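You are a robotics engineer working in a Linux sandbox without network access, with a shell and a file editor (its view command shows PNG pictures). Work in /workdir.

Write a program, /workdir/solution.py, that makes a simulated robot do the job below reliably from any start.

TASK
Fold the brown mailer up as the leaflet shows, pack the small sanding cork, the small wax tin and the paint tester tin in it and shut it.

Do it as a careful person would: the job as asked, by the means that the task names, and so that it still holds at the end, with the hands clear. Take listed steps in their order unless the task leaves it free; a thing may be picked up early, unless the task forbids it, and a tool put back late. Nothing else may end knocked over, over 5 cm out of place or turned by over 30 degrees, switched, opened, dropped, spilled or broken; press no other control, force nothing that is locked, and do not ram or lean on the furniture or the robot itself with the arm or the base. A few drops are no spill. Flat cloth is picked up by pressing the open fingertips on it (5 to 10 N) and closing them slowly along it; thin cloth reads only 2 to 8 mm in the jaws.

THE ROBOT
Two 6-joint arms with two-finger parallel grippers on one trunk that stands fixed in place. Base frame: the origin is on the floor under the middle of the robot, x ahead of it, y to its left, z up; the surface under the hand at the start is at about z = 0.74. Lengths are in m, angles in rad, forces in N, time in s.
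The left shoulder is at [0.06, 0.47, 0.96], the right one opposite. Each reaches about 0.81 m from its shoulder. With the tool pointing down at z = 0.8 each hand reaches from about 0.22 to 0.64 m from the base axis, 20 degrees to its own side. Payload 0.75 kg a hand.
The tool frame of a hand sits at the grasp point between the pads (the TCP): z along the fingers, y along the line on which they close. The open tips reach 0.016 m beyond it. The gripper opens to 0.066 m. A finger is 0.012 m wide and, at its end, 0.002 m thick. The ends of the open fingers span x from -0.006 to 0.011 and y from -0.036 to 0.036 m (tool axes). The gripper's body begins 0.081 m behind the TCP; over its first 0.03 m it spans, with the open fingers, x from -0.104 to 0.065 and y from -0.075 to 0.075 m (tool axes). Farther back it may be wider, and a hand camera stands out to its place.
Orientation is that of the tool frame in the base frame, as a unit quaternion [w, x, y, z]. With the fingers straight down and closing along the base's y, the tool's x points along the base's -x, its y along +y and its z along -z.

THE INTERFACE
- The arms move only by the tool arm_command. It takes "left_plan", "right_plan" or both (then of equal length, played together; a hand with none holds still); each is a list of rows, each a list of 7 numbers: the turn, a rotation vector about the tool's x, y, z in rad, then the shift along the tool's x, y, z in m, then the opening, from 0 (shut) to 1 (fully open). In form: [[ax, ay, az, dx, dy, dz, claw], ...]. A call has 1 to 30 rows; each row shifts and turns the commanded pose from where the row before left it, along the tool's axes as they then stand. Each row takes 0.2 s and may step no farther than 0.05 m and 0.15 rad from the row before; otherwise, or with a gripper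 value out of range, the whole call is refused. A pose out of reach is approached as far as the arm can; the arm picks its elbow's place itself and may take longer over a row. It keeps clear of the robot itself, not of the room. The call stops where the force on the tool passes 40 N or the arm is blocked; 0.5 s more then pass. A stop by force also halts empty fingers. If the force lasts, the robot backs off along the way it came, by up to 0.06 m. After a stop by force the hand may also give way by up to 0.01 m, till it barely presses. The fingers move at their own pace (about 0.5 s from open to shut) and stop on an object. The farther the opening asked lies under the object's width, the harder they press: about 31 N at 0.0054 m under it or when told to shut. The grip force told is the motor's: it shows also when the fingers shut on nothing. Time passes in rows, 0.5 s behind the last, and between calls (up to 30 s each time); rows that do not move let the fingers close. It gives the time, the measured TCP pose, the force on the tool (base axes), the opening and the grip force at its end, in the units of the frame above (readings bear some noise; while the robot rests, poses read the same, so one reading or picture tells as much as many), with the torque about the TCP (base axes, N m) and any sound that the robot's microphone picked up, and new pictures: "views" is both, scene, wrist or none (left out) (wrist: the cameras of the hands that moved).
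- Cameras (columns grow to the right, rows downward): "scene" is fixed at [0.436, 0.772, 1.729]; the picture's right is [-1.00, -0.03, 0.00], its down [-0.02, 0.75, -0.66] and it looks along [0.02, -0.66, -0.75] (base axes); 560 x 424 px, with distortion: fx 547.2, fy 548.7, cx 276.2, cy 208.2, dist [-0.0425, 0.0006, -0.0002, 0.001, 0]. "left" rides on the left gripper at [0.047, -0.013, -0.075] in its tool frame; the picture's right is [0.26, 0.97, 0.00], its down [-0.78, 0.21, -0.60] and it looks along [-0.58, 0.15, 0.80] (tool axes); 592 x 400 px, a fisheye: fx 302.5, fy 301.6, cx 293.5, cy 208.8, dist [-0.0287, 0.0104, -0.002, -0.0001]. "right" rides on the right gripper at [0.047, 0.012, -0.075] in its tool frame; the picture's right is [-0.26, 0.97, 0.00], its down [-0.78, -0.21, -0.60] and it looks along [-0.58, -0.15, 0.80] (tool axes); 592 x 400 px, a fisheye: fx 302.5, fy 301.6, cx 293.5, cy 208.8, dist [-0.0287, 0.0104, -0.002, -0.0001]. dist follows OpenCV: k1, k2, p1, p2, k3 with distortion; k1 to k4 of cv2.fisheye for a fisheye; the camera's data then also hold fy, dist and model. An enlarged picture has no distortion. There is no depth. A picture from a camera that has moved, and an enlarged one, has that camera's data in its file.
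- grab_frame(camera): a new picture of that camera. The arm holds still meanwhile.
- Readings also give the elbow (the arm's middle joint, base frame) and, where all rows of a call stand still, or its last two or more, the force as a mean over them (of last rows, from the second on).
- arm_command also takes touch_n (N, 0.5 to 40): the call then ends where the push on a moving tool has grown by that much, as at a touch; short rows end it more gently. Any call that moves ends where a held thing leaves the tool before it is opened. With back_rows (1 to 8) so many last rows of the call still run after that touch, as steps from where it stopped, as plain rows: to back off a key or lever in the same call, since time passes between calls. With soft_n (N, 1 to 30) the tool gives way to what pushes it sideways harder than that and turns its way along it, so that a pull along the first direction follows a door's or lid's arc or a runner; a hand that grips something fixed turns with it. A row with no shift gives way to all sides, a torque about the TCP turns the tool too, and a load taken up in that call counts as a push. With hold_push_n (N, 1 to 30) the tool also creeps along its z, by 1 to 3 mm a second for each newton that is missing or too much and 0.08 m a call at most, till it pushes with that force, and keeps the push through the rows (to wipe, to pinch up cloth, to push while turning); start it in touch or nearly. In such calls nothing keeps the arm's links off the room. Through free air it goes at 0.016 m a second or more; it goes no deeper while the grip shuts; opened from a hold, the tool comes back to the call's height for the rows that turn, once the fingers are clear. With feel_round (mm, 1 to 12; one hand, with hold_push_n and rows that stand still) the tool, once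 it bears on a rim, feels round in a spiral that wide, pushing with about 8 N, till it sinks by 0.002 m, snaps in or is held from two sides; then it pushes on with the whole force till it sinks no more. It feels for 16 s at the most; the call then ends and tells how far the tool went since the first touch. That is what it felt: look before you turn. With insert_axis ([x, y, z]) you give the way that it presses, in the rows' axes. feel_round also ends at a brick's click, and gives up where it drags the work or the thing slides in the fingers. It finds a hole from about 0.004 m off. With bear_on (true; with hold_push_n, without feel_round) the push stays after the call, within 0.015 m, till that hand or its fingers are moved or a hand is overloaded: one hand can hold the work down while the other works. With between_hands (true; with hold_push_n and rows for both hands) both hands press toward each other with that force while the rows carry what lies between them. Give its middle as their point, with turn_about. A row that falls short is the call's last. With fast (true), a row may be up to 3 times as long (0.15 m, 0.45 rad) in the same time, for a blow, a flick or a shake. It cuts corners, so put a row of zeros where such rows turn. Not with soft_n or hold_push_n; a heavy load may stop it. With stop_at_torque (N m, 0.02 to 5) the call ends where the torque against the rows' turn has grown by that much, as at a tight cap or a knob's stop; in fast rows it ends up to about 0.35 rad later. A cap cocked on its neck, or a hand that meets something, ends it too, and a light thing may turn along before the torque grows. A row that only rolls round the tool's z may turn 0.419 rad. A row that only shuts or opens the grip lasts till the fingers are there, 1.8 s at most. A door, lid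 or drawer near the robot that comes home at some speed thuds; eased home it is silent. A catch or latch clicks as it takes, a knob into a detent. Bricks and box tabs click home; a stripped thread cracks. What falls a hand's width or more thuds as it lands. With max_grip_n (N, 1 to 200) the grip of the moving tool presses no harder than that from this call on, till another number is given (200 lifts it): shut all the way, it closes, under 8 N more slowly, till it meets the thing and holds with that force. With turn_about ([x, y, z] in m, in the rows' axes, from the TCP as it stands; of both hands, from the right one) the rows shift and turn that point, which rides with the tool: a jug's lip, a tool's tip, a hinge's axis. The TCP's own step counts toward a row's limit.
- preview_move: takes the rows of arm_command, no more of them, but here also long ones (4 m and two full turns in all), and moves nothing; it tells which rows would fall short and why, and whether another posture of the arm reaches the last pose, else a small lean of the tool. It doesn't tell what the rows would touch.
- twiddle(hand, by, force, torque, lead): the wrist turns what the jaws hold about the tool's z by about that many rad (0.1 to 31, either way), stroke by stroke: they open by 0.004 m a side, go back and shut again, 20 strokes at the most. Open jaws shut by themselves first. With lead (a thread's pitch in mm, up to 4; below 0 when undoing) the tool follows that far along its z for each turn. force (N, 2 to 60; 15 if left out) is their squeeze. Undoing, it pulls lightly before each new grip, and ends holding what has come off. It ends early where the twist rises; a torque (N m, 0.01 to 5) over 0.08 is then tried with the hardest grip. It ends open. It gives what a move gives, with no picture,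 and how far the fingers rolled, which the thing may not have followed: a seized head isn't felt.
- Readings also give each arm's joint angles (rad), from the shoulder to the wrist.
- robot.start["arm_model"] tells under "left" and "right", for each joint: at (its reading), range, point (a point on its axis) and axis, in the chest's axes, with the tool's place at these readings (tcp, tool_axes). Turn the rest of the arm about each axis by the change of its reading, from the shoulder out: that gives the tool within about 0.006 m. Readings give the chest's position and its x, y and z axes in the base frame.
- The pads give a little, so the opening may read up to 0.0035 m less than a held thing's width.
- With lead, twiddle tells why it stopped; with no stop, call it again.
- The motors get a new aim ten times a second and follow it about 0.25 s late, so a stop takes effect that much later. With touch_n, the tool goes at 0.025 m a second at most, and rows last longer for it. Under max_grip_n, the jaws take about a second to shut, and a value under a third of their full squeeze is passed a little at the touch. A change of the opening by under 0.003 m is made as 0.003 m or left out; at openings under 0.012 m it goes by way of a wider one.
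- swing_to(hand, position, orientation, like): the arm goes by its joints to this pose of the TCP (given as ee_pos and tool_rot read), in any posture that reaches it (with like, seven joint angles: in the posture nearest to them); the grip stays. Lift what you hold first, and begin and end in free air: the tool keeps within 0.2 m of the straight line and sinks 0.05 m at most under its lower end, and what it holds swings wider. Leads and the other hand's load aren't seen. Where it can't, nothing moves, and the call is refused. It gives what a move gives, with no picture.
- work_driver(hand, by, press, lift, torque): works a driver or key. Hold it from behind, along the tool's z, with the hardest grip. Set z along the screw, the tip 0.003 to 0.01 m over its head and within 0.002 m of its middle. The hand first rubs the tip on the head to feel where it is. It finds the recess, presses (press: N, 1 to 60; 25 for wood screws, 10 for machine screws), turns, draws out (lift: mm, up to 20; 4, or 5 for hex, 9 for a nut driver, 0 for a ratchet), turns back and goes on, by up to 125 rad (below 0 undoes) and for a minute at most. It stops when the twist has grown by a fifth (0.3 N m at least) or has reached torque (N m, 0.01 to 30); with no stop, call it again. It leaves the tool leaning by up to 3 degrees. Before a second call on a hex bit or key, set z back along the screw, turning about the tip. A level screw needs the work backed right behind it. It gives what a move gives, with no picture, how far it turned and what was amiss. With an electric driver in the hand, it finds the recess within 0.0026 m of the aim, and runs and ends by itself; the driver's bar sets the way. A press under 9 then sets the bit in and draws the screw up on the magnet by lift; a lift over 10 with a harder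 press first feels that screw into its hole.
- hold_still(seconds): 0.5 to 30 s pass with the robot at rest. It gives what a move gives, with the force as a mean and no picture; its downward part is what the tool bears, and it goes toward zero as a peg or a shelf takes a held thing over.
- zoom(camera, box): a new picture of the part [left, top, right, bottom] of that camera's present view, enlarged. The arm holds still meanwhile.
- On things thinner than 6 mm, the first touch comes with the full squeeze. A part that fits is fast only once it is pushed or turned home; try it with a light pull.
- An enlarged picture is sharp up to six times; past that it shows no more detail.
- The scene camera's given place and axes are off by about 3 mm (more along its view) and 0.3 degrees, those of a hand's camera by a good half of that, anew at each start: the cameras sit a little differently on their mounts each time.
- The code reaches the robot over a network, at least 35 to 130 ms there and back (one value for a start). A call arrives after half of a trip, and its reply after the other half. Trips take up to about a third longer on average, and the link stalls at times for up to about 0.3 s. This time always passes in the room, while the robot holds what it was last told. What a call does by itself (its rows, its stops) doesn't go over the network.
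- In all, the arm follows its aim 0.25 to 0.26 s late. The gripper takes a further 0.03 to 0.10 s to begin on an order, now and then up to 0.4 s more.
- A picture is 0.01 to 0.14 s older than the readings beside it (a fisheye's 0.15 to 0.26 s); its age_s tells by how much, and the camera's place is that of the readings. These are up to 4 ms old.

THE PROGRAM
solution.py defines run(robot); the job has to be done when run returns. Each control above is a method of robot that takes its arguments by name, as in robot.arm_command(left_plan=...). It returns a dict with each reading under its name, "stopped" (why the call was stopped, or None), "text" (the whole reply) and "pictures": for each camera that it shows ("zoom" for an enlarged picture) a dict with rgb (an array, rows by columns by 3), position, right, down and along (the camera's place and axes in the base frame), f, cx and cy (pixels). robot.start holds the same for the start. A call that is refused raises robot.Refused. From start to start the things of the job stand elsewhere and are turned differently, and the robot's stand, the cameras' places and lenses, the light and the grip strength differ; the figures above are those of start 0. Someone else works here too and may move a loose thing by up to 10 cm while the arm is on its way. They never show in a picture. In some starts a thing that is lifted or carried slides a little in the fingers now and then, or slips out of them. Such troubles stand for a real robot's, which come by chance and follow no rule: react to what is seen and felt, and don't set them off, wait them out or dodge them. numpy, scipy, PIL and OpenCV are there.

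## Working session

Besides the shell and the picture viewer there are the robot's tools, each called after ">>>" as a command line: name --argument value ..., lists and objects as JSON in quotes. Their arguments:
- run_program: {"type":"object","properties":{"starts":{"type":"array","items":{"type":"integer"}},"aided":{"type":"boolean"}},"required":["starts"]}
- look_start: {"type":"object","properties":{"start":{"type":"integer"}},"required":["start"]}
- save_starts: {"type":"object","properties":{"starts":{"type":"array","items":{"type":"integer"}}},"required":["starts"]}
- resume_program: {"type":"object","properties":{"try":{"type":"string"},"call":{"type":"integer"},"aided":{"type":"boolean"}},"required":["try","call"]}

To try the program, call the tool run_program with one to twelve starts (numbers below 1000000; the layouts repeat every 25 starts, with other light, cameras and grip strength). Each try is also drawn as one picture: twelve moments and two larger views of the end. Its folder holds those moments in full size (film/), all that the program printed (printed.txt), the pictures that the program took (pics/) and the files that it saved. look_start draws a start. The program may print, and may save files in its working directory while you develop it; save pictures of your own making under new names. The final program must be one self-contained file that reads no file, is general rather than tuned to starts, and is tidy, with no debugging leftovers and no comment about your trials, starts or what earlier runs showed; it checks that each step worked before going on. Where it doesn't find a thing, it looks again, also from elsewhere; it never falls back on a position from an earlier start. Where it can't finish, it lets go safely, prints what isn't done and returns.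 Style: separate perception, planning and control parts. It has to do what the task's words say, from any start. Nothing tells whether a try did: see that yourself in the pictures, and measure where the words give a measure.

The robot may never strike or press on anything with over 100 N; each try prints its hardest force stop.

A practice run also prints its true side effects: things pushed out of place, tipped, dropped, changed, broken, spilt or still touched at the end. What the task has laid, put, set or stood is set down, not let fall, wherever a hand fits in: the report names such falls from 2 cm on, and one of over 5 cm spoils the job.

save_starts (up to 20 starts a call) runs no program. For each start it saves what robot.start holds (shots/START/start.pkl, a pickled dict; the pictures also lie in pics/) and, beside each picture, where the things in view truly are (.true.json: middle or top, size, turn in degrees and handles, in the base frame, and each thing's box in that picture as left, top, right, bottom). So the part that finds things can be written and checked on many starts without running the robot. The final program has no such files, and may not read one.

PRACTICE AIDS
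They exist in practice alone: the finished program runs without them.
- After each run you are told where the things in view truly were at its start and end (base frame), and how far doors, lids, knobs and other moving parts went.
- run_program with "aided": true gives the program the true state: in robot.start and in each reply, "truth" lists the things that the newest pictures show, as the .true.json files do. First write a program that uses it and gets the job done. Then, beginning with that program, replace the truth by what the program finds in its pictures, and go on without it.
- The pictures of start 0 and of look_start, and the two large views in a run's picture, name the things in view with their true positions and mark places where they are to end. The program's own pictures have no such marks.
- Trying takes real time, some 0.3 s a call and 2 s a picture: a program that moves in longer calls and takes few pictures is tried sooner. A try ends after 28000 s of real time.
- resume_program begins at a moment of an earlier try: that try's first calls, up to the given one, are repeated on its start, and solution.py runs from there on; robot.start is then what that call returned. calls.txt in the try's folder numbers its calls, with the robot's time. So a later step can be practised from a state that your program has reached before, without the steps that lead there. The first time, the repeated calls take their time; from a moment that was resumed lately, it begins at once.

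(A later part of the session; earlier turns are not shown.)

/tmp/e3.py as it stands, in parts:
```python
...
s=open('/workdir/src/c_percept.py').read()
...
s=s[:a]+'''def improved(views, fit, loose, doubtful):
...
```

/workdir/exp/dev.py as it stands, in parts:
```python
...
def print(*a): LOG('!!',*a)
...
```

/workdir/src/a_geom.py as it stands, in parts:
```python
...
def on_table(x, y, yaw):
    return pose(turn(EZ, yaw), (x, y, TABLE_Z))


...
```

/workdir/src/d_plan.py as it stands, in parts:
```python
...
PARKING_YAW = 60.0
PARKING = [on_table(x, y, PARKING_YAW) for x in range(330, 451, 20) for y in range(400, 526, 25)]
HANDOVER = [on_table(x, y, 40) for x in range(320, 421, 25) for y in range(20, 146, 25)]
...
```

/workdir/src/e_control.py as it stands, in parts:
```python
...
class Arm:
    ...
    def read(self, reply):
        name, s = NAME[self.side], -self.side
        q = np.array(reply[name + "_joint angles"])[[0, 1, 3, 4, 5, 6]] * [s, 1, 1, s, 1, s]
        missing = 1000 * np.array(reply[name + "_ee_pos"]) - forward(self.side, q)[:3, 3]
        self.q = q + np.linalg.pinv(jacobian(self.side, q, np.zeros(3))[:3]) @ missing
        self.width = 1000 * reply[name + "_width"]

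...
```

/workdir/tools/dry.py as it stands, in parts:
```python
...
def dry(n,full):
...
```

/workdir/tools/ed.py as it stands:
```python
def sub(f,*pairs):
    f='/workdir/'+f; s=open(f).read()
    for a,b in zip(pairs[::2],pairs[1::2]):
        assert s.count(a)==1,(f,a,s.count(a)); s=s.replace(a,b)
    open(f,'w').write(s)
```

```bash
cd /workdir && python3 - <<'EOF'
exec(open('/workdir/tools/ed.py').read())
sub('src/d_plan.py',"PARKING = [on_table(x, y, PARKING_YAW) for x in range(330, 451, 20) for y in range(400, 526, 25)]",
"PARKING = [on_table(x, y, PARKING_YAW) for row in (range(400, 526, 25), (560, 595)) for x in range(330, 451, 20) for y in row]")
EOF
cat > /tmp/lay6.py <<'EOF'
__name__='x'
exec(open('/workdir/tools/dry.py').read())
b0=bare_spots
if sys.argv[1]=='tight': bare_spots=lambda v,spots:[s for s in b0(v,spots) if s[0,3]<360 or s[1,3]<300]
for n in map(int,sys.argv[2:]): dry(n,True)
EOF
(timeout 500 python3 /tmp/lay6.py tight 0 1 3 5 13 21 > /tmp/a.txt & timeout 500 python3 tools/dry.py $(seq 0 24) > /tmp/b.txt; wait); cut -c1-200 /tmp/a.txt; cut -c1-150 /tmp/b.txt
```

```text
0 t1006 pics 166 cpu4 [13, 13] pL15>[330 400] sL48>[370  20] sL0>[330 500] wL0>[330 595] drag2 sL16>[427   5] wL5>[411  57] pL27>[448  41] fold_flaps/turn_flap/_play:L jump fold_flaps/turn_flap/_play:
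1 t991 pics 163 cpu4 [11, 13] pL0>[330 400] wL0>[330 500] sL0>[330 595] drag2 drag2 sL16>[427   5] wL5>[411  57] pL27>[448  41] fold_flaps/turn_flap/_play:L jump fold_flaps/turn_flap/_play:R jump stan
3 t962 pics 160 cpu4 [11, 13] sL0>[330 400] wL0>[330 500] pL30>[330 595] drag2 sL16>[427   5] wL5>[411  57] pL27>[448  41] fold_flaps/turn_flap/_play:L jump fold_flaps/turn_flap/_play:R jump stand_wal
5 t962 pics 160 cpu4 [11, 13] wL0>[330 400] pL0>[330 500] sL0>[330 595] drag2 sL16>[427   5] wL5>[411  57] pL27>[448  41] fold_flaps/turn_flap/_play:L jump fold_flaps/turn_flap/_play:R jump set_aside/
13 t1003 pics 166 cpu4 [13, 13] wL0>[330 400] pL0>[330 500] sR30>[320  20] sL0>[330 595] drag2 sL16>[427   5] wL5>[411  57] pL27>[448  41] fold_flaps/turn_flap/_play:L jump fold_flaps/turn_flap/_play:
21 t1024 pics 167 cpu5 [12, 13] pL0>[330 400] wL0>[330 500] sL0>[330 595] drag2 drag2 drag2 sL16>[427   5] wL5>[411  57] pL27>[448  41] fold_flaps/turn_flap/_play:L jump fold_flaps/turn_flap/_play:R j
0 t261 pics 55 cpu2 [13, 13] pL15>[330 400] sL48>[370  20] sL0>[330 500] wL0>[410 450] drag1 drag1 drag1 drag1
1 t246 pics 52 cpu2 [11, 13] pL0>[330 400] wL0>[330 500] sL0>[410 450] drag1 drag1 drag1 drag1 drag1 drag1 drag1 drag1
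2 t224 pics 50 cpu1 [12, 13] wL0>[330 400] sL0>[330 500] pL0>[410 450] drag1 drag1 drag1 drag1
3 t217 pics 49 cpu1 [11, 13] sL0>[330 400] wL0>[330 500] pL30>[410 450] drag1 drag1 drag1 drag1 make_room/set_aside/carry:L q5
4 t254 pics 54 cpu2 [13, 13] wL0>[330 400] pL30>[330 500] sL0>[410 450] drag1 drag1 drag1 drag1 drag1 drag1
5 t219 pics 49 cpu1 [11, 13] wL0>[330 400] pL0>[330 500] sL0>[410 450] drag1 drag1 drag1 drag1 calibrate/view_from/travel:L limit make_room/set_aside/
6 t231 pics 51 cpu2 [13, 13] sL0>[330 400] pL0>[330 500] wL0>[410 450] drag1 drag1 drag1 drag1
7 t219 pics 50 cpu1 [12, 13] wL0>[330 400] sL0>[330 500] pL0>[410 450] drag1 drag1 drag1 drag1
8 t219 pics 50 cpu1 [12, 13] pL0>[330 400] wL0>[330 500] sL0>[410 450] drag1 drag1
9 t252 pics 54 cpu2 [13, 13] sL0>[330 400] wL0>[330 500] pL30>[410 450] drag1 drag1 drag1 drag1 drag1 drag1 find_blank/views_from/travel:L limit make_
10 t210 pics 48 cpu1 [10, 13] wL0>[330 400] pL0>[330 500] sL0>[410 450] drag1 drag1 drag1 drag1
11 t231 pics 51 cpu1 [13, 13] pL0>[330 400] sL0>[330 500] wL0>[410 450] drag1 drag1 drag1 drag1
12 t233 pics 51 cpu1 [13, 13] sL0>[330 400] pL0>[330 500] wL0>[410 450] drag1 drag1 drag1 drag1
13 t258 pics 55 cpu1 [13, 13] wL0>[330 400] pL0>[330 500] sR30>[320  20] sL0>[410 450] drag1 drag1 drag1 drag1
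14 t257 pics 55 cpu1 [13, 13] wL0>[330 400] pL15>[330 500] sR15>[320  20] sL0>[410 450] drag1 drag1 drag1 drag1 make_room/set_aside/carry:R limit
15 t230 pics 51 cpu1 [13, 13] sL0>[330 400] pL0>[330 500] wL0>[410 450] drag1 drag1 drag1 drag1
16 t207 pics 48 cpu1 [10, 13] sL0>[330 400] pL0>[330 500] wL0>[410 450] drag1 drag1 drag1 drag1
17 t226 pics 51 cpu1 [13, 13] wL0>[330 400] pL0>[330 500] sL0>[410 450] drag1 drag1 drag1 drag1
18 t259 pics 54 cpu2 [13, 13] sL0>[330 400] pL15>[330 500] wL0>[410 450] drag1 drag1 drag1 drag1 drag1 drag1 drag1 drag1 drag/release/lift_off:L limit
19 t229 pics 51 cpu1 [13, 13] sL0>[330 425] pL0>[330 525] wL0>[410 475] drag1 drag1 drag1 drag1
20 t257 pics 54 cpu2 [13, 13] pL0>[330 400] sL0>[330 500] wL0>[410 450] drag1 drag1 drag1 drag1 drag1 drag1 drag1 drag1 drag/release/lift_off:R limit 
21 t279 pics 56 cpu2 [12, 13] pL0>[330 400] wL0>[330 500] sL0>[410 450] drag1 drag1 drag1 drag1 drag1 drag1 drag1 drag1 drag1 drag1 drag1 drag1
22 t224 pics 50 cpu1 [12, 13] sL0>[330 400] wL0>[330 500] pL15>[410 450] drag1 drag1 drag1 drag1
23 t273 pics 54 cpu2 [10, 13] wL0>[330 400] pL0>[330 500] sL30>[410 450] drag1 drag1 drag1 drag1 drag1 drag1 drag1 drag1 drag1 drag1 drag1 drag1
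24 t279 pics 56 cpu2 [12, 13] wL0>[330 400] pL0>[330 500] sL0>[410 450] drag1 drag1 drag1 drag1 drag1 drag1 drag1 drag1 drag1 drag1 drag1 drag1 drag/r
```

```bash
cd /workdir && cat src/*.py > solution.py && mkdir -p old/src_086 && cp src/*.py old/src_086/ && python3 - <<'EOF'
import ast,re
s=open('/workdir/solution.py').read(); t=ast.parse(s)
names=[n.name for n in ast.walk(t) if isinstance(n,(ast.FunctionDef,ast.ClassDef))]+[x.id for n in t.body if isinstance(n,ast.Assign) for tg in n.targets for x in ast.walk(tg) if isinstance(x,ast.Name)]
print('unused',[n for n in names if len(re.findall(r'\b'+n+r'\b',s))<2])
print('maxlen',max(map(len,s.splitlines())),'lines',len(s.splitlines()), re.findall(r'open\(|truth|pickle|TODO|start \d',s))
EOF
diff <(cat old/src_082/*.py) solution.py
```

```text
unused []
maxlen 130 lines 2264 []
1035c1035
<         whole = change + np.interp((1 - turning) * abs(change[2]), [10, 60], [0, 65]) * EX
---
>         whole = change + np.interp((1 - turning) * abs(change[2]), [10, 60, 120], [0, 65, 125]) * EX
1038c1038
<     for frames in (course(*shares) for shares in ((1, 1), (1, 0.6), (0.7, 0.7), (0.7, 0.35), (0.4, 0.3))):
---
>     for frames in (course(*shares) for shares in ((1, 1), (1, 0.6), (0.7, 0.7), (0.7, 0.35), (0.4, 0.3), (0.5, 0.16))):
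1286c1286
< PARKING = [on_table(x, y, PARKING_YAW) for x in range(330, 451, 20) for y in range(400, 526, 25)]
---
> PARKING = [on_table(x, y, PARKING_YAW) for row in (range(400, 526, 25), (560, 595)) for x in range(330, 451, 20) for y in row]
1341a1342,1361
> def remoteness(point):
>     return min(np.linalg.norm((shoulder(side) - point)[:2]) for side in SIDES)
> 
> 
> def raking(thing, place, blocks):
>     """A side, steps (base frame) in which that hand's fingertips push a far thing nearer, and where it gets to."""
>     foot = place[:3, 3]
>     ways = [length * turn(EZ, angle) @ EX for length in (35, 70, 110) for angle in range(90, 271, 10)]
>     ways = [way for way in ways if 450 < remoteness(foot + way) < remoteness(foot) - 15
>             and spheres_gap(np.linspace(foot + 30 * unit(way), foot + way, 5), thing.radius, blocks) > 0]
>     for way, tilt, side in product(sorted(ways, key=lambda way: remoteness(foot + way)), (30, 40, 48), SIDES):
>         behind = foot - (thing.radius + 10) * unit(way)
>         bearing = pose(turn(EZ, heading(shoulder(side) - foot) - 115 * side), behind)
>         start = hand(np.zeros(3), tilt, 0).resting_at(7).mirrored(side).placed(bearing)
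>         steps = [start.moved(s * (way + 15 * unit(way))) for s in np.linspace(0, 1, 5)]
>         if reaches(side, [hovering(start), *steps, hovering(steps[-1])]) and min(hand_gap(s, blocks) for s in steps) > 2:
>             return side, steps, shifted(place, way)
>     raise Trouble(f"there is no way to move the {thing.name} from where it lies")
> 
> 
1400,1401c1420
< def hand_gap(step, blocks):
<     centres = hand_spheres(step)
---
> def spheres_gap(centres, radii, blocks):
1403c1422,1426
<     return min(((np.linalg.norm(b, axis=1) - HAND_SPHERES[:, 3]).min() for b in beyond), default=np.inf)
---
>     return min(((np.linalg.norm(b, axis=1) - radii).min() for b in beyond), default=np.inf)
> 
> 
> def hand_gap(step, blocks):
>     return spheres_gap(hand_spheres(step), HAND_SPHERES[:, 3], blocks)
1744,1745c1767,1768
<     def blocks(self):
<         return (mailer_blocks(self.mailer) if self.mailer else []) + self.thing_blocks()
---
>     def blocks(self, but=None):
>         return (mailer_blocks(self.mailer) if self.mailer else []) + self.thing_blocks(but)
1957c1980
<                          lambda: not in_the_way(self.places[thing]), lambda: self.set_aside(thing), 6)
---
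>                          lambda: not in_the_way(self.places[thing]), lambda: self.set_aside(thing), 8)
1996c2019
<             spots = [spot for spot in spots if not any(is_near(spot, frame, 95, 360) for frame, _ in blocks)]
---
>             spots = [spot for spot in spots if not any(is_near(spot, frame, 90, 360) for frame, _ in blocks)]
2001a2025,2026
>         else:
>             return self.rake(thing)
2006a2032,2043
>     def rake(self, thing):
>         """Pushes a thing nearer that lies so far off that the jaws cannot get round it."""
>         side, steps, place = raking(thing, self.places[thing], self.blocks(but=thing))
>         self.stand_aside(-side)
>         self.rig.travel(side, backed_off(steps[0], 65).moved(20 * EZ), self.blocks())
>         self.rig.move(side, steps, 7)
>         self.places[thing] = place
>         self.rig.move(side, [steps[-2]])
>         self.withdraw(side)
>         self.look()
>         self.seek([thing], side)
> 
2009c2046
<         self.achieve("bring the mailer into place", lambda: is_near(self.mailer.frame, target), lambda: move(target), 8)
---
>         self.achieve("bring the mailer into place", lambda: is_near(self.mailer.frame, target), lambda: move(target), 10)
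2170c2207
<         frame, blocks = self.mailer.frame, self.thing_blocks(but=thing) + mailer_blocks(self.mailer)
---
>         frame, blocks = self.mailer.frame, self.blocks(but=thing)
```

>>> run_program --starts '[237,238,239,240,241,242,243,244,245,246,247,248]'

```text
start 237: the program ran to its end; ended at 1180 s after 692 calls; force stops 0; side effects: none; picture: runs/086_start237/film.png
truly, at the start (base frame, m): brown mailer middle [0.306, -0.081, 0.741], turned -89.0 degrees; small sanding cork middle [0.571, 0.224, 0.749], turned 0.0 degrees; brown mailer inside top [0.31, -0.081, 0.743], turned -89.0 degrees; small wax tin middle [0.425, 0.131, 0.75], turned -33.0 degrees; paint tester tin middle [0.31, 0.177, 0.753], turned 143.0 degrees; brown mailer left inner wall middle [0.302, 0.101, 0.741], turned to 0.0 degrees (shut 90.0, open 0.0); brown mailer front wall middle [0.223, -0.082, 0.741], turned to 0.0 degrees (shut 90.0, open 0.0); brown mailer left wall top middle [0.303, 0.069, 0.741], turned to 0.0 degrees (shut 90.0, open 0.0); brown mailer left outer wall middle [0.304, 0.037, 0.741], turned to -0.0 degrees (shut 90.0, open 0.0); brown mailer back wall middle [0.389, -0.079, 0.741], turned to -0.0 degrees (shut 90.0, open 0.0); brown mailer right outer wall middle [0.309, -0.198, 0.741], turned to -0.0 degrees (shut 90.0, open 0.0); brown mailer right front ear middle [0.227, -0.191, 0.741], turned to -0.0 degrees (shut 90.0, open 0.0); brown mailer left front ear middle [0.222, 0.026, 0.741], turned to -0.0 degrees (shut 90.0, open 0.0); brown mailer left back ear middle [0.385, 0.03, 0.741], turned to 0.0 degrees (shut 90.0, open 0.0); brown mailer right wall top middle [0.309, -0.23, 0.741], turned to 0.0 degrees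 (shut 90.0, open 0.0); brown mailer right back ear middle [0.39, -0.187, 0.741], turned to 0.0 degrees (shut 90.0, open 0.0)
truly, at the end (base frame, m): brown mailer left wall top middle [0.43, 0.122, 0.8], turned to 86.3 degrees (shut 90.0, open 0.0); brown mailer left outer wall middle [0.43, 0.125, 0.771], turned to 89.5 degrees (shut 90.0, open 0.0); brown mailer left lid wing middle [0.43, 0.113, 0.776], turned to 91.5 degrees (shut 90.0, open 0.0); brown mailer left inner wall middle [0.429, 0.118, 0.771], turned to 93.0 degrees (shut 90.0, open 0.0); brown mailer right wall top middle [0.42, -0.048, 0.8], turned to 84.2 degrees (shut 90.0, open 0.0); brown mailer lid middle [0.425, 0.037, 0.797], turned to 91.4 degrees (shut 90.0, open 0.0); brown mailer right outer wall middle [0.419, -0.052, 0.771], turned to 89.5 degrees (shut 90.0, open 0.0); brown mailer right front ear middle [0.389, -0.046, 0.769], turned to 89.5 degrees (shut 90.0, open 0.0); brown mailer right inner wall middle [0.42, -0.045, 0.772], turned to 95.1 degrees (shut 90.0, open 0.0); brown mailer right lid wing middle [0.421, -0.039, 0.776], turned to 93.5 degrees (shut 90.0, open 0.0); brown mailer front wall middle [0.37, 0.04, 0.77], turned to 89.4 degrees (shut 90.0, open 0.0); brown mailer tuck flap middle [0.373, 0.04, 0.769], turned to 88.1 degrees (shut 90.0, open 0.0); brown mailer back wall middle [0.478, 0.034, 0.771], turned to 91.0 degrees (shut 90.0, open 0.0); gilt ornament middle [0.505, 0.505, 0.746], turned 0.0 degrees; leaflet middle [0.738, 0.078, 0.873], turned -97.0 degrees; white china knob middle [0.472, 0.589, 0.752], turned -90.0 degrees
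truly, parts that move: brown mailer left inner wall turns from 90 (shut) to 0 (open) degrees: 0 at the start, -0.1 to 103.2 on the way, 93 at the end; brown mailer front wall turns from 90 (shut) to 0 (open) degrees: 0 at the start, 0 to 140.1 on the way, 89.4 at the end; brown mailer left wall top turns from 90 (shut) to 0 (open) degrees: 0 at the start, 0 to 93.4 on the way, 86.3 at the end; brown mailer left outer wall turns from 90 (shut) to 0 (open) degrees: -0 at the start, -0.2 to 90.6 on the way, 89.5 at the end; brown mailer back wall turns from 90 (shut) to 0 (open) degrees: -0 at the start, -0 to 140.5 on the way, 91 at the end; brown mailer right outer wall turns from 90 (shut) to 0 (open) degrees: -0 at the start, -0.2 to 90.5 on the way, 89.5 at the end; brown mailer right front ear turns from 90 (shut) to 0 (open) degrees: -0 at the start, -17.2 to 169.7 on the way, 89.5 at the end; brown mailer left front ear turns from 90 (shut) to 0 (open) degrees: -0 at the start, -8.7 to 169.6 on the way, 89.5 at the end
The mailer is folded, packed and shut.

start 238: the program ran to its end; ended at 1302 s after 755 calls; force stops 0; side effects: none; picture: runs/086_start238/film.png
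truly, at the start (base frame, m): brown mailer middle [0.339, -0.198, 0.741], turned -111.0 degrees; small sanding cork middle [0.589, -0.053, 0.749], turned 103.0 degrees; brown mailer inside top [0.343, -0.2, 0.743], turned -111.0 degrees; small wax tin middle [0.517, 0.192, 0.75], turned 44.0 degrees; paint tester tin middle [0.311, 0.108, 0.753], turned 125.0 degrees; brown mailer front wall middle [0.262, -0.168, 0.741], turned to 0.0 degrees (shut 90.0, open 0.0); brown mailer left inner wall middle [0.404, -0.029, 0.741], turned to 0.0 degrees (shut 90.0, open 0.0); brown mailer left front ear middle [0.302, -0.067, 0.741], turned to -0.0 degrees (shut 90.0, open 0.0); brown mailer left outer wall middle [0.381, -0.088, 0.741], turned to -0.0 degrees (shut 90.0, open 0.0); brown mailer back wall middle [0.417, -0.228, 0.741], turned to -0.0 degrees (shut 90.0, open 0.0); brown mailer left wall top middle [0.393, -0.058, 0.741], turned to 0.0 degrees (shut 90.0, open 0.0); brown mailer right front ear middle [0.224, -0.27, 0.741], turned to -0.0 degrees (shut 90.0, open 0.0); brown mailer right outer wall middle [0.297, -0.308, 0.741], turned to -0.0 degrees (shut 90.0, open 0.0); brown mailer left back ear middle [0.454, -0.126, 0.741], turned to 0.0 degrees (shut 90.0, open 0.0); brown mailer right wall top middle [0.285, -0.338, 0.741], turned to 0.0 degrees (shut 90.0, open 0.0); brown mailer right back ear middle [0.376, -0.329, 0.741], turned to 0.0 degrees (shut 90.0, open 0.0)
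truly, at the end (base frame, m): brown mailer middle [0.421, 0.032, 0.741], turned -94.0 degrees; brown mailer left wall top middle [0.427, 0.117, 0.799], turned to 91.1 degrees (shut 90.0, open 0.0); brown mailer right wall top middle [0.416, -0.053, 0.8], turned to 87.1 degrees (shut 90.0, open 0.0); brown mailer left front ear middle [0.396, 0.119, 0.769], turned to 89.5 degrees (shut 90.0, open 0.0); brown mailer left lid wing middle [0.427, 0.108, 0.776], turned to 92.7 degrees (shut 90.0, open 0.0); brown mailer left outer wall middle [0.427, 0.121, 0.771], turned to 89.5 degrees (shut 90.0, open 0.0); brown mailer left inner wall middle [0.427, 0.114, 0.771], turned to 88.2 degrees (shut 90.0, open 0.0); brown mailer front wall middle [0.367, 0.036, 0.77], turned to 89.3 degrees (shut 90.0, open 0.0); brown mailer tuck flap middle [0.37, 0.036, 0.769], turned to 88.1 degrees (shut 90.0, open 0.0); brown mailer lid middle [0.422, 0.032, 0.797], turned to 91.4 degrees (shut 90.0, open 0.0); brown mailer right outer wall middle [0.415, -0.056, 0.771], turned to 89.5 degrees (shut 90.0, open 0.0); brown mailer right lid wing middle [0.417, -0.043, 0.776], turned to 93.5 degrees (shut 90.0, open 0.0); brown mailer right inner wall middle [0.416, -0.049, 0.771], turned to 92.2 degrees (shut 90.0, open 0.0); brown mailer back wall middle [0.475, 0.029, 0.771], turned to 91.1 degrees (shut 90.0, open 0.0); gilt ornament middle [0.555, 0.405, 0.746], turned 0.0 degrees
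truly, parts that move: brown mailer front wall turns from 90 (shut) to 0 (open) degrees: 0 at the start, 0 to 140.3 on the way, 89.3 at the end; brown mailer left inner wall turns from 90 (shut) to 0 (open) degrees: 0 at the start, -0.1 to 99.2 on the way, 88.2 at the end; brown mailer left front ear turns from 90 (shut) to 0 (open) degrees: -0 at the start, -12.4 to 168.3 on the way, 89.5 at the end; brown mailer left outer wall turns from 90 (shut) to 0 (open) degrees: -0 at the start, -0.2 to 90.6 on the way, 89.5 at the end; brown mailer back wall turns from 90 (shut) to 0 (open) degrees: -0 at the start, -0 to 140.8 on the way, 91.1 at the end; brown mailer left wall top turns from 90 (shut) to 0 (open) degrees: 0 at the start, 0 to 95.2 on the way, 91.1 at the end; brown mailer right front ear turns from 90 (shut) to 0 (open) degrees: -0 at the start, -17.3 to 169 on the way, 89.9 at the end; brown mailer right outer wall turns from 90 (shut) to 0 (open) degrees: -0 at the start, -0.1 to 90.5 on the way, 89.5 at the end
The mailer is folded, packed and shut.

start 239: the program ran to its end; ended at 1286 s after 751 calls; force stops 0; side effects: none; picture: runs/086_start239/film.png
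truly, at the start (base frame, m): brown mailer middle [0.382, -0.235, 0.741], turned -105.0 degrees; small sanding cork middle [0.576, -0.106, 0.749], turned 88.0 degrees; brown mailer inside top [0.386, -0.236, 0.743], turned -105.0 degrees; small wax tin middle [0.484, 0.21, 0.75], turned 5.0 degrees; paint tester tin middle [0.519, 0.034, 0.753], turned -17.0 degrees; brown mailer right back ear middle [0.432, -0.361, 0.741], turned to 0.0 degrees (shut 90.0, open 0.0); brown mailer right outer wall middle [0.351, -0.348, 0.741], turned to -0.0 degrees (shut 90.0, open 0.0); brown mailer right wall top middle [0.342, -0.379, 0.741], turned to 0.0 degrees (shut 90.0, open 0.0); brown mailer right lid wing middle [0.515, -0.373, 0.741], turned to 0.0 degrees (shut 90.0, open 0.0); brown mailer right inner wall middle [0.334, -0.41, 0.741], turned to 0.0 degrees (shut 90.0, open 0.0); brown mailer back wall middle [0.462, -0.257, 0.741], turned to -0.0 degrees (shut 90.0, open 0.0); brown mailer lid middle [0.541, -0.278, 0.741], turned to -0.0 degrees (shut 90.0, open 0.0); brown mailer right front ear middle [0.275, -0.318, 0.741], turned to -0.0 degrees (shut 90.0, open 0.0); brown mailer front wall middle [0.302, -0.213, 0.741], turned to 0.0 degrees (shut 90.0, open 0.0); brown mailer tuck flap middle [0.615, -0.299, 0.741], turned to -0.0 degrees (shut 90.0, open 0.0); brown mailer left back ear middle [0.489, -0.152, 0.741], turned to 0.0 degrees (shut 90.0, open 0.0)
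truly, at the end (base frame, m): brown mailer middle [0.426, 0.033, 0.741], turned -94.0 degrees; brown mailer left wall top middle [0.432, 0.118, 0.799], turned to 91.9 degrees (shut 90.0, open 0.0); brown mailer left outer wall middle [0.432, 0.122, 0.771], turned to 89.5 degrees (shut 90.0, open 0.0); brown mailer left lid wing middle [0.432, 0.109, 0.776], turned to 92.7 degrees (shut 90.0, open 0.0); brown mailer left inner wall middle [0.432, 0.114, 0.771], turned to 87.4 degrees (shut 90.0, open 0.0); brown mailer right wall top middle [0.419, -0.052, 0.8], turned to 85.4 degrees (shut 90.0, open 0.0); brown mailer lid middle [0.426, 0.033, 0.797], turned to 91.4 degrees (shut 90.0, open 0.0); brown mailer right outer wall middle [0.419, -0.055, 0.771], turned to 89.5 degrees (shut 90.0, open 0.0); brown mailer right inner wall middle [0.42, -0.048, 0.772], turned to 93.9 degrees (shut 90.0, open 0.0); brown mailer front wall middle [0.371, 0.037, 0.77], turned to 89.4 degrees (shut 90.0, open 0.0); brown mailer tuck flap middle [0.374, 0.037, 0.769], turned to 88.1 degrees (shut 90.0, open 0.0); brown mailer back wall middle [0.479, 0.029, 0.771], turned to 91.0 degrees (shut 90.0, open 0.0); gilt ornament middle [0.605, 0.355, 0.746], turned 0.0 degrees; white china knob middle [0.572, 0.439, 0.752], turned -90.0 degrees; white china knob middle [0.63, 0.439, 0.752], turned -90.0 degrees; short divider middle [0.695, 0.465, 0.781], turned -90.0 degrees
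truly, parts that move: brown mailer right back ear turns from 90 (shut) to 0 (open) degrees: 0 at the start, -15.2 to 170.1 on the way, 89.5 at the end; brown mailer right outer wall turns from 90 (shut) to 0 (open) degrees: -0 at the start, -0.1 to 90.4 on the way, 89.5 at the end; brown mailer right wall top turns from 90 (shut) to 0 (open) degrees: 0 at the start, -0.1 to 99.4 on the way, 85.4 at the end; brown mailer right lid wing turns from 90 (shut) to 0 (open) degrees: 0 at the start, -0.4 to 171.4 on the way, 92.9 at the end; brown mailer right inner wall turns from 90 (shut) to 0 (open) degrees: 0 at the start, 0 to 103.9 on the way, 93.9 at the end; brown mailer back wall turns from 90 (shut) to 0 (open) degrees: -0 at the start, -0.1 to 141 on the way, 91 at the end; brown mailer lid turns from 90 (shut) to 0 (open) degrees: -0 at the start, -2.5 to 91.5 on the way, 91.4 at the end; brown mailer right front ear turns from 90 (shut) to 0 (open) degrees: -0 at the start, -17.5 to 168.6 on the way, 89.5 at the end
The mailer is folded, packed and shut.

start 240: the program ran to its end; ended at 1273 s after 710 calls; force stops 0; side effects: none; picture: runs/086_start240/film.png
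truly, at the start (base frame, m): brown mailer middle [0.259, -0.007, 0.741], turned -102.0 degrees; small sanding cork middle [0.466, 0.323, 0.749], turned 36.0 degrees; brown mailer inside top [0.263, -0.008, 0.743], turned -102.0 degrees; small wax tin middle [0.436, 0.17, 0.75], turned -92.0 degrees; paint tester tin middle [0.314, 0.268, 0.753], turned -6.0 degrees; brown mailer back wall middle [0.34, -0.024, 0.741], turned to -0.0 degrees (shut 90.0, open 0.0); brown mailer lid middle [0.42, -0.041, 0.741], turned to -0.0 degrees (shut 90.0, open 0.0); brown mailer left back ear middle [0.361, 0.082, 0.741], turned to 0.0 degrees (shut 90.0, open 0.0); brown mailer left lid wing middle [0.441, 0.055, 0.741], turned to 0.0 degrees (shut 90.0, open 0.0); brown mailer left outer wall middle [0.283, 0.108, 0.741], turned to -0.0 degrees (shut 90.0, open 0.0); brown mailer right back ear middle [0.317, -0.13, 0.741], turned to 0.0 degrees (shut 90.0, open 0.0); brown mailer right lid wing middle [0.401, -0.137, 0.741], turned to 0.0 degrees (shut 90.0, open 0.0); brown mailer left wall top middle [0.29, 0.139, 0.741], turned to 0.0 degrees (shut 90.0, open 0.0); brown mailer tuck flap middle [0.496, -0.057, 0.741], turned to -0.0 degrees (shut 90.0, open 0.0); brown mailer right outer wall middle [0.235, -0.122, 0.741], turned to -0.0 degrees (shut 90.0, open 0.0); brown mailer front wall middle [0.178, 0.01, 0.741], turned to -0.0 degrees (shut 90.0, open 0.0)
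truly, at the end (base frame, m): brown mailer left wall top middle [0.428, 0.119, 0.8], turned to 88.8 degrees (shut 90.0, open 0.0); brown mailer left front ear middle [0.397, 0.12, 0.769], turned to 89.5 degrees (shut 90.0, open 0.0); brown mailer right wall top middle [0.421, -0.051, 0.8], turned to 89.8 degrees (shut 90.0, open 0.0); brown mailer left lid wing middle [0.428, 0.11, 0.776], turned to 92.5 degrees (shut 90.0, open 0.0); brown mailer left outer wall middle [0.428, 0.123, 0.771], turned to 89.5 degrees (shut 90.0, open 0.0); brown mailer left inner wall middle [0.427, 0.116, 0.771], turned to 90.5 degrees (shut 90.0, open 0.0); brown mailer front wall middle [0.37, 0.036, 0.77], turned to 89.4 degrees (shut 90.0, open 0.0); brown mailer tuck flap middle [0.373, 0.036, 0.769], turned to 88.1 degrees (shut 90.0, open 0.0); brown mailer lid middle [0.425, 0.034, 0.797], turned to 91.5 degrees (shut 90.0, open 0.0); brown mailer right outer wall middle [0.421, -0.054, 0.771], turned to 89.5 degrees (shut 90.0, open 0.0); brown mailer right lid wing middle [0.422, -0.041, 0.776], turned to 94.3 degrees (shut 90.0, open 0.0); brown mailer right inner wall middle [0.421, -0.047, 0.771], turned to 89.5 degrees (shut 90.0, open 0.0); brown mailer back wall middle [0.478, 0.032, 0.771], turned to 91.0 degrees (shut 90.0, open 0.0); leaflet middle [0.706, -0.076, 0.873], turned -81.0 degrees
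truly, parts that move: brown mailer back wall turns from 90 (shut) to 0 (open) degrees: -0 at the start, -0 to 140.9 on the way, 91 at the end; brown mailer lid turns from 90 (shut) to 0 (open) degrees: -0 at the start, -2.2 to 91.5 on the way, 91.5 at the end; brown mailer left back ear turns from 90 (shut) to 0 (open) degrees: 0 at the start, -1.5 to 168.9 on the way, 89.5 at the end; brown mailer left lid wing turns from 90 (shut) to 0 (open) degrees: 0 at the start, -1.9 to 169.5 on the way, 92.5 at the end; brown mailer left outer wall turns from 90 (shut) to 0 (open) degrees: -0 at the start, -0.3 to 90.6 on the way, 89.5 at the end; brown mailer right back ear turns from 90 (shut) to 0 (open) degrees: 0 at the start, -16.1 to 170.2 on the way, 89.6 at the end; brown mailer right lid wing turns from 90 (shut) to 0 (open) degrees: 0 at the start, -0.4 to 170.4 on the way, 94.3 at the end; brown mailer left wall top turns from 90 (shut) to 0 (open) degrees: 0 at the start, -0.1 to 97.7 on the way, 88.8 at the end
The mailer is folded, packed and shut.

start 241: the program ran to its end; ended at 1216 s after 730 calls; force stops 0; side effects: none; picture: runs/086_start241/film.png
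truly, at the start (base frame, m): brown mailer middle [0.372, 0.006, 0.742], turned -123.0 degrees; small sanding cork middle [0.471, 0.314, 0.749], turned -48.0 degrees; brown mailer inside top [0.375, 0.004, 0.743], turned -123.0 degrees; small wax tin middle [0.53, 0.134, 0.752], turned -47.0 degrees; paint tester tin middle [0.323, 0.217, 0.753], turned 171.0 degrees; brown mailer right front ear middle [0.245, -0.041, 0.742], turned to -0.0 degrees (shut 90.0, open 0.0); brown mailer right outer wall middle [0.309, -0.093, 0.741], turned to -0.0 degrees (shut 90.0, open 0.0); brown mailer right wall top middle [0.291, -0.12, 0.741], turned to 0.0 degrees (shut 90.0, open 0.0); brown mailer front wall middle [0.302, 0.051, 0.742], turned to -0.0 degrees (shut 90.0, open 0.0); brown mailer right inner wall middle [0.274, -0.147, 0.741], turned to 0.0 degrees (shut 90.0, open 0.0); brown mailer left front ear middle [0.362, 0.142, 0.742], turned to -0.0 degrees (shut 90.0, open 0.0); brown mailer right back ear middle [0.382, -0.129, 0.741], turned to 0.0 degrees (shut 90.0, open 0.0); brown mailer left inner wall middle [0.47, 0.159, 0.741], turned to 0.0 degrees (shut 90.0, open 0.0); brown mailer left wall top middle [0.453, 0.133, 0.741], turned to 0.0 degrees (shut 90.0, open 0.0); brown mailer back wall middle [0.442, -0.038, 0.741], turned to 0.0 degrees (shut 90.0, open 0.0); brown mailer left outer wall middle [0.435, 0.105, 0.741], turned to -0.0 degrees (shut 90.0, open 0.0)
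truly, at the end (base frame, m): brown mailer middle [0.421, 0.039, 0.741], turned -91.0 degrees; brown mailer left wall top middle [0.422, 0.124, 0.8], turned to 82.3 degrees (shut 90.0, open 0.0); brown mailer left outer wall middle [0.422, 0.128, 0.771], turned to 89.6 degrees (shut 90.0, open 0.0); brown mailer left lid wing middle [0.423, 0.115, 0.776], turned to 94.2 degrees (shut 90.0, open 0.0); brown mailer left inner wall middle [0.422, 0.12, 0.772], turned to 96.9 degrees (shut 90.0, open 0.0); brown mailer right wall top middle [0.42, -0.046, 0.8], turned to 85.6 degrees (shut 90.0, open 0.0); brown mailer lid middle [0.422, 0.039, 0.797], turned to 91.3 degrees (shut 90.0, open 0.0); brown mailer right outer wall middle [0.42, -0.049, 0.771], turned to 89.5 degrees (shut 90.0, open 0.0); brown mailer front wall middle [0.367, 0.04, 0.77], turned to 89.3 degrees (shut 90.0, open 0.0); brown mailer tuck flap middle [0.37, 0.04, 0.769], turned to 88.2 degrees (shut 90.0, open 0.0); brown mailer right inner wall middle [0.42, -0.042, 0.772], turned to 93.6 degrees (shut 90.0, open 0.0); brown mailer back wall middle [0.475, 0.038, 0.771], turned to 91.1 degrees (shut 90.0, open 0.0); gilt ornament middle [0.555, 0.505, 0.746], turned 0.0 degrees; leaflet middle [0.768, 0.05, 0.873], turned -97.0 degrees; white china knob middle [0.522, 0.589, 0.752], turned -90.0 degrees
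truly, parts that move: brown mailer right front ear turns from 90 (shut) to 0 (open) degrees: -0 at the start, -16.9 to 169.4 on the way, 89.8 at the end; brown mailer right outer wall turns from 90 (shut) to 0 (open) degrees: -0 at the start, -0.2 to 90.5 on the way, 89.5 at the end; brown mailer right wall top turns from 90 (shut) to 0 (open) degrees: 0 at the start, -0.1 to 99.3 on the way, 85.6 at the end; brown mailer front wall turns from 90 (shut) to 0 (open) degrees: -0 at the start, -0 to 140.3 on the way, 89.3 at the end; brown mailer right inner wall turns from 90 (shut) to 0 (open) degrees: 0 at the start, 0 to 101.7 on the way, 93.6 at the end; brown mailer left front ear turns from 90 (shut) to 0 (open) degrees: -0 at the start, -12.2 to 169.6 on the way, 89.5 at the end; brown mailer right back ear turns from 90 (shut) to 0 (open) degrees: 0 at the start, -16.8 to 169.1 on the way, 89.8 at the end; brown mailer left inner wall turns from 90 (shut) to 0 (open) degrees: 0 at the start, -0.1 to 102.9 on the way, 96.9 at the end
The mailer is folded, packed and shut.

start 242: the program ran to its end; ended at 1348 s after 782 calls; force stops 0; side effects: none; picture: runs/086_start242/film.png
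truly, at the start (base frame, m): brown mailer middle [0.343, -0.159, 0.741], turned -60.0 degrees; small sanding cork middle [0.371, 0.151, 0.749], turned -135.0 degrees; brown mailer inside top [0.346, -0.157, 0.743], turned -60.0 degrees; small wax tin middle [0.503, 0.277, 0.75], turned -179.0 degrees; paint tester tin middle [0.322, 0.234, 0.753], turned 2.0 degrees; brown mailer left lid wing middle [0.436, 0.009, 0.741], turned to 0.0 degrees (shut 90.0, open 0.0); brown mailer left back ear middle [0.359, -0.024, 0.741], turned to 0.0 degrees (shut 90.0, open 0.0); brown mailer left outer wall middle [0.284, -0.057, 0.741], turned to -0.0 degrees (shut 90.0, open 0.0); brown mailer back wall middle [0.415, -0.117, 0.741], turned to -0.0 degrees (shut 90.0, open 0.0); brown mailer front wall middle [0.272, -0.2, 0.741], turned to 0.0 degrees (shut 90.0, open 0.0); brown mailer left inner wall middle [0.251, -0.002, 0.741], turned to 0.0 degrees (shut 90.0, open 0.0); brown mailer left wall top middle [0.267, -0.029, 0.741], turned to 0.0 degrees (shut 90.0, open 0.0); brown mailer left front ear middle [0.218, -0.106, 0.741], turned to -0.0 degrees (shut 90.0, open 0.0); brown mailer right outer wall middle [0.402, -0.26, 0.741], turned to -0.0 degrees (shut 90.0, open 0.0); brown mailer lid middle [0.485, -0.076, 0.741], turned to -0.0 degrees (shut 90.0, open 0.0); brown mailer right back ear middle [0.468, -0.211, 0.741], turned to 0.0 degrees (shut 90.0, open 0.0)
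truly, at the end (base frame, m): brown mailer middle [0.425, 0.031, 0.741], turned -93.0 degrees; brown mailer left wall top middle [0.429, 0.116, 0.799], turned to 91.4 degrees (shut 90.0, open 0.0); brown mailer right wall top middle [0.421, -0.054, 0.8], turned to 90.1 degrees (shut 90.0, open 0.0); brown mailer left front ear middle [0.398, 0.117, 0.769], turned to 89.5 degrees (shut 90.0, open 0.0); brown mailer left lid wing middle [0.429, 0.106, 0.776], turned to 93.7 degrees (shut 90.0, open 0.0); brown mailer left outer wall middle [0.429, 0.119, 0.771], turned to 89.5 degrees (shut 90.0, open 0.0); brown mailer left inner wall middle [0.429, 0.112, 0.771], turned to 87.9 degrees (shut 90.0, open 0.0); brown mailer front wall middle [0.371, 0.033, 0.77], turned to 89.3 degrees (shut 90.0, open 0.0); brown mailer lid middle [0.425, 0.031, 0.797], turned to 91.4 degrees (shut 90.0, open 0.0); brown mailer tuck flap middle [0.374, 0.033, 0.769], turned to 88.1 degrees (shut 90.0, open 0.0); brown mailer right outer wall middle [0.421, -0.058, 0.771], turned to 89.5 degrees (shut 90.0, open 0.0); brown mailer right lid wing middle [0.422, -0.046, 0.776], turned to 91.4 degrees (shut 90.0, open 0.0); brown mailer right inner wall middle [0.421, -0.05, 0.771], turned to 89.2 degrees (shut 90.0, open 0.0); brown mailer back wall middle [0.478, 0.028, 0.771], turned to 91.0 degrees (shut 90.0, open 0.0); gilt ornament middle [0.555, 0.455, 0.746], turned 0.0 degrees
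truly, parts that move: brown mailer left lid wing turns from 90 (shut) to 0 (open) degrees: 0 at the start, -0.3 to 172 on the way, 93.7 at the end; brown mailer left back ear turns from 90 (shut) to 0 (open) degrees: 0 at the start, -1.1 to 169.5 on the way, 89.5 at the end; brown mailer left outer wall turns from 90 (shut) to 0 (open) degrees: -0 at the start, -0.2 to 90.6 on the way, 89.5 at the end; brown mailer back wall turns from 90 (shut) to 0 (open) degrees: -0 at the start, -0 to 140.8 on the way, 91 at the end; brown mailer front wall turns from 90 (shut) to 0 (open) degrees: 0 at the start, 0 to 140.2 on the way, 89.3 at the end; brown mailer left inner wall turns from 90 (shut) to 0 (open) degrees: 0 at the start, -0.1 to 101.4 on the way, 87.9 at the end; brown mailer left wall top turns from 90 (shut) to 0 (open) degrees: 0 at the start, 0 to 97 on the way, 91.4 at the end; brown mailer left front ear turns from 90 (shut) to 0 (open) degrees: -0 at the start, -12.1 to 169.4 on the way, 89.5 at the end
While trying to pack the wax tin: stopped in row 9 (left hand): the held thing left the tool; the commanded pose is now the measured one.
While trying to pack the wax tin: stopped in row 13 (left hand): the held thing left the tool; the commanded pose is now the measured one.
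The mailer is folded, packed and shut.

start 243: the program ran to its end; ended at 1242 s after 722 calls; force stops 0; side effects: none; picture: runs/086_start243/film.png
truly, at the start (base frame, m): brown mailer middle [0.39, -0.201, 0.741], turned -114.0 degrees; small sanding cork middle [0.383, 0.15, 0.749], turned 175.0 degrees; brown mailer inside top [0.394, -0.203, 0.743], turned -114.0 degrees; small wax tin middle [0.42, 0.07, 0.75], turned -179.0 degrees; paint tester tin middle [0.531, 0.098, 0.753], turned -56.0 degrees; brown mailer front wall middle [0.315, -0.167, 0.741], turned to 0.0 degrees (shut 90.0, open 0.0); brown mailer back wall middle [0.466, -0.235, 0.741], turned to -0.0 degrees (shut 90.0, open 0.0); brown mailer left inner wall middle [0.465, -0.035, 0.741], turned to 0.0 degrees (shut 90.0, open 0.0); brown mailer right outer wall middle [0.342, -0.308, 0.741], turned to -0.0 degrees (shut 90.0, open 0.0); brown mailer right front ear middle [0.271, -0.267, 0.741], turned to -0.0 degrees (shut 90.0, open 0.0); brown mailer left outer wall middle [0.439, -0.094, 0.741], turned to -0.0 degrees (shut 90.0, open 0.0); brown mailer left front ear middle [0.36, -0.069, 0.741], turned to -0.0 degrees (shut 90.0, open 0.0); brown mailer right back ear middle [0.42, -0.334, 0.741], turned to 0.0 degrees (shut 90.0, open 0.0); brown mailer right wall top middle [0.329, -0.338, 0.741], turned to 0.0 degrees (shut 90.0, open 0.0); brown mailer left wall top middle [0.452, -0.064, 0.741], turned to 0.0 degrees (shut 90.0, open 0.0); brown mailer left back ear middle [0.509, -0.136, 0.741], turned to 0.0 degrees (shut 90.0, open 0.0)
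truly, at the end (base frame, m): brown mailer middle [0.423, 0.03, 0.741], turned -93.0 degrees; brown mailer left wall top middle [0.427, 0.115, 0.8], turned to 85.2 degrees (shut 90.0, open 0.0); brown mailer left front ear middle [0.397, 0.117, 0.769], turned to 89.5 degrees (shut 90.0, open 0.0); brown mailer right wall top middle [0.419, -0.055, 0.8], turned to 88.5 degrees (shut 90.0, open 0.0); brown mailer left lid wing middle [0.428, 0.106, 0.776], turned to 92.7 degrees (shut 90.0, open 0.0); brown mailer left inner wall middle [0.427, 0.112, 0.772], turned to 94.1 degrees (shut 90.0, open 0.0); brown mailer left outer wall middle [0.428, 0.119, 0.771], turned to 89.5 degrees (shut 90.0, open 0.0); brown mailer front wall middle [0.369, 0.033, 0.77], turned to 89.3 degrees (shut 90.0, open 0.0); brown mailer lid middle [0.424, 0.03, 0.797], turned to 91.4 degrees (shut 90.0, open 0.0); brown mailer tuck flap middle [0.372, 0.033, 0.769], turned to 88.1 degrees (shut 90.0, open 0.0); brown mailer right outer wall middle [0.419, -0.058, 0.771], turned to 89.5 degrees (shut 90.0, open 0.0); brown mailer right lid wing middle [0.42, -0.045, 0.776], turned to 93.7 degrees (shut 90.0, open 0.0); brown mailer right inner wall middle [0.419, -0.051, 0.771], turned to 90.8 degrees (shut 90.0, open 0.0); brown mailer back wall middle [0.477, 0.028, 0.771], turned to 91.1 degrees (shut 90.0, open 0.0); gilt ornament middle [0.505, 0.405, 0.746], turned 0.0 degrees; white china knob middle [0.472, 0.489, 0.752], turned -90.0 degrees
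truly, parts that move: brown mailer front wall turns from 90 (shut) to 0 (open) degrees: 0 at the start, 0 to 140.6 on the way, 89.3 at the end; brown mailer back wall turns from 90 (shut) to 0 (open) degrees: -0 at the start, -0 to 141.2 on the way, 91.1 at the end; brown mailer left inner wall turns from 90 (shut) to 0 (open) degrees: 0 at the start, 0 to 101.5 on the way, 94.1 at the end; brown mailer right outer wall turns from 90 (shut) to 0 (open) degrees: -0 at the start, -0.3 to 90.5 on the way, 89.5 at the end; brown mailer right front ear turns from 90 (shut) to 0 (open) degrees: -0 at the start, -17.4 to 168.2 on the way, 89.7 at the end; brown mailer left outer wall turns from 90 (shut) to 0 (open) degrees: -0 at the start, -0.2 to 90.6 on the way, 89.5 at the end; brown mailer left front ear turns from 90 (shut) to 0 (open) degrees: -0 at the start, -12.9 to 168.4 on the way, 89.5 at the end; brown mailer right back ear turns from 90 (shut) to 0 (open) degrees: 0 at the start, -16.6 to 172 on the way, 89.7 at the end
The mailer is folded, packed and shut.

start 244: the program ran to its end; ended at 1302 s after 718 calls; force stops 0; side effects: none; picture: runs/086_start244/film.png
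truly, at the start (base frame, m): brown mailer middle [0.297, -0.059, 0.741], turned -90.0 degrees; small sanding cork middle [0.324, 0.331, 0.749], turned 111.0 degrees; brown mailer inside top [0.301, -0.059, 0.743], turned -90.0 degrees; small wax tin middle [0.401, 0.208, 0.75], turned 74.0 degrees; paint tester tin middle [0.493, 0.274, 0.753], turned -133.0 degrees; brown mailer left outer wall middle [0.296, 0.058, 0.741], turned to -0.0 degrees (shut 90.0, open 0.0); brown mailer left front ear middle [0.215, 0.049, 0.741], turned to -0.0 degrees (shut 90.0, open 0.0); brown mailer front wall middle [0.214, -0.059, 0.741], turned to -0.0 degrees (shut 90.0, open 0.0); brown mailer left wall top middle [0.296, 0.091, 0.741], turned to 0.0 degrees (shut 90.0, open 0.0); brown mailer left back ear middle [0.378, 0.05, 0.741], turned to 0.0 degrees (shut 90.0, open 0.0); brown mailer back wall middle [0.38, -0.059, 0.741], turned to -0.0 degrees (shut 90.0, open 0.0); brown mailer left inner wall middle [0.296, 0.123, 0.741], turned to 0.0 degrees (shut 90.0, open 0.0); brown mailer right outer wall middle [0.297, -0.177, 0.741], turned to -0.0 degrees (shut 90.0, open 0.0); brown mailer right front ear middle [0.215, -0.168, 0.741], turned to -0.0 degrees (shut 90.0, open 0.0); brown mailer left lid wing middle [0.461, 0.04, 0.741], turned to 0.0 degrees (shut 90.0, open 0.0); brown mailer lid middle [0.461, -0.059, 0.741], turned to -0.0 degrees (shut 90.0, open 0.0)
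truly, at the end (base frame, m): brown mailer middle [0.422, 0.029, 0.741], turned -93.0 degrees; brown mailer left wall top middle [0.427, 0.114, 0.8], turned to 84.4 degrees (shut 90.0, open 0.0); brown mailer left front ear middle [0.396, 0.116, 0.769], turned to 89.5 degrees (shut 90.0, open 0.0); brown mailer right wall top middle [0.417, -0.056, 0.8], turned to 86.4 degrees (shut 90.0, open 0.0); brown mailer left lid wing middle [0.427, 0.104, 0.776], turned to 95.2 degrees (shut 90.0, open 0.0); brown mailer left inner wall middle [0.427, 0.11, 0.772], turned to 94.9 degrees (shut 90.0, open 0.0); brown mailer left outer wall middle [0.427, 0.117, 0.771], turned to 89.5 degrees (shut 90.0, open 0.0); brown mailer front wall middle [0.367, 0.032, 0.77], turned to 89.4 degrees (shut 90.0, open 0.0); brown mailer lid middle [0.422, 0.029, 0.797], turned to 91.4 degrees (shut 90.0, open 0.0); brown mailer tuck flap middle [0.37, 0.032, 0.769], turned to 88.1 degrees (shut 90.0, open 0.0); brown mailer right outer wall middle [0.416, -0.059, 0.771], turned to 89.5 degrees (shut 90.0, open 0.0); brown mailer right lid wing middle [0.418, -0.046, 0.776], turned to 95.2 degrees (shut 90.0, open 0.0); brown mailer right inner wall middle [0.417, -0.052, 0.771], turned to 92.9 degrees (shut 90.0, open 0.0); brown mailer back wall middle [0.475, 0.026, 0.771], turned to 91.0 degrees (shut 90.0, open 0.0)
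truly, parts that move: brown mailer left outer wall turns from 90 (shut) to 0 (open) degrees: -0 at the start, -0.3 to 90.6 on the way, 89.5 at the end; brown mailer left front ear turns from 90 (shut) to 0 (open) degrees: -0 at the start, -12.2 to 168.3 on the way, 89.5 at the end; brown mailer front wall turns from 90 (shut) to 0 (open) degrees: -0 at the start, -0 to 140.3 on the way, 89.4 at the end; brown mailer left wall top turns from 90 (shut) to 0 (open) degrees: 0 at the start, 0 to 95.4 on the way, 84.4 at the end; brown mailer left back ear turns from 90 (shut) to 0 (open) degrees: 0 at the start, -1 to 172 on the way, 89.5 at the end; brown mailer back wall turns from 90 (shut) to 0 (open) degrees: -0 at the start, -0 to 140.1 on the way, 91 at the end; brown mailer left inner wall turns from 90 (shut) to 0 (open) degrees: 0 at the start, 0 to 104.9 on the way, 94.9 at the end; brown mailer right outer wall turns from 90 (shut) to 0 (open) degrees: -0 at the start, -0.2 to 90.5 on the way, 89.5 at the end
The mailer is folded, packed and shut.

start 245: the program ran to its end; ended at 1320 s after 750 calls; force stops 0; side effects: none; picture: runs/086_start245/film.png
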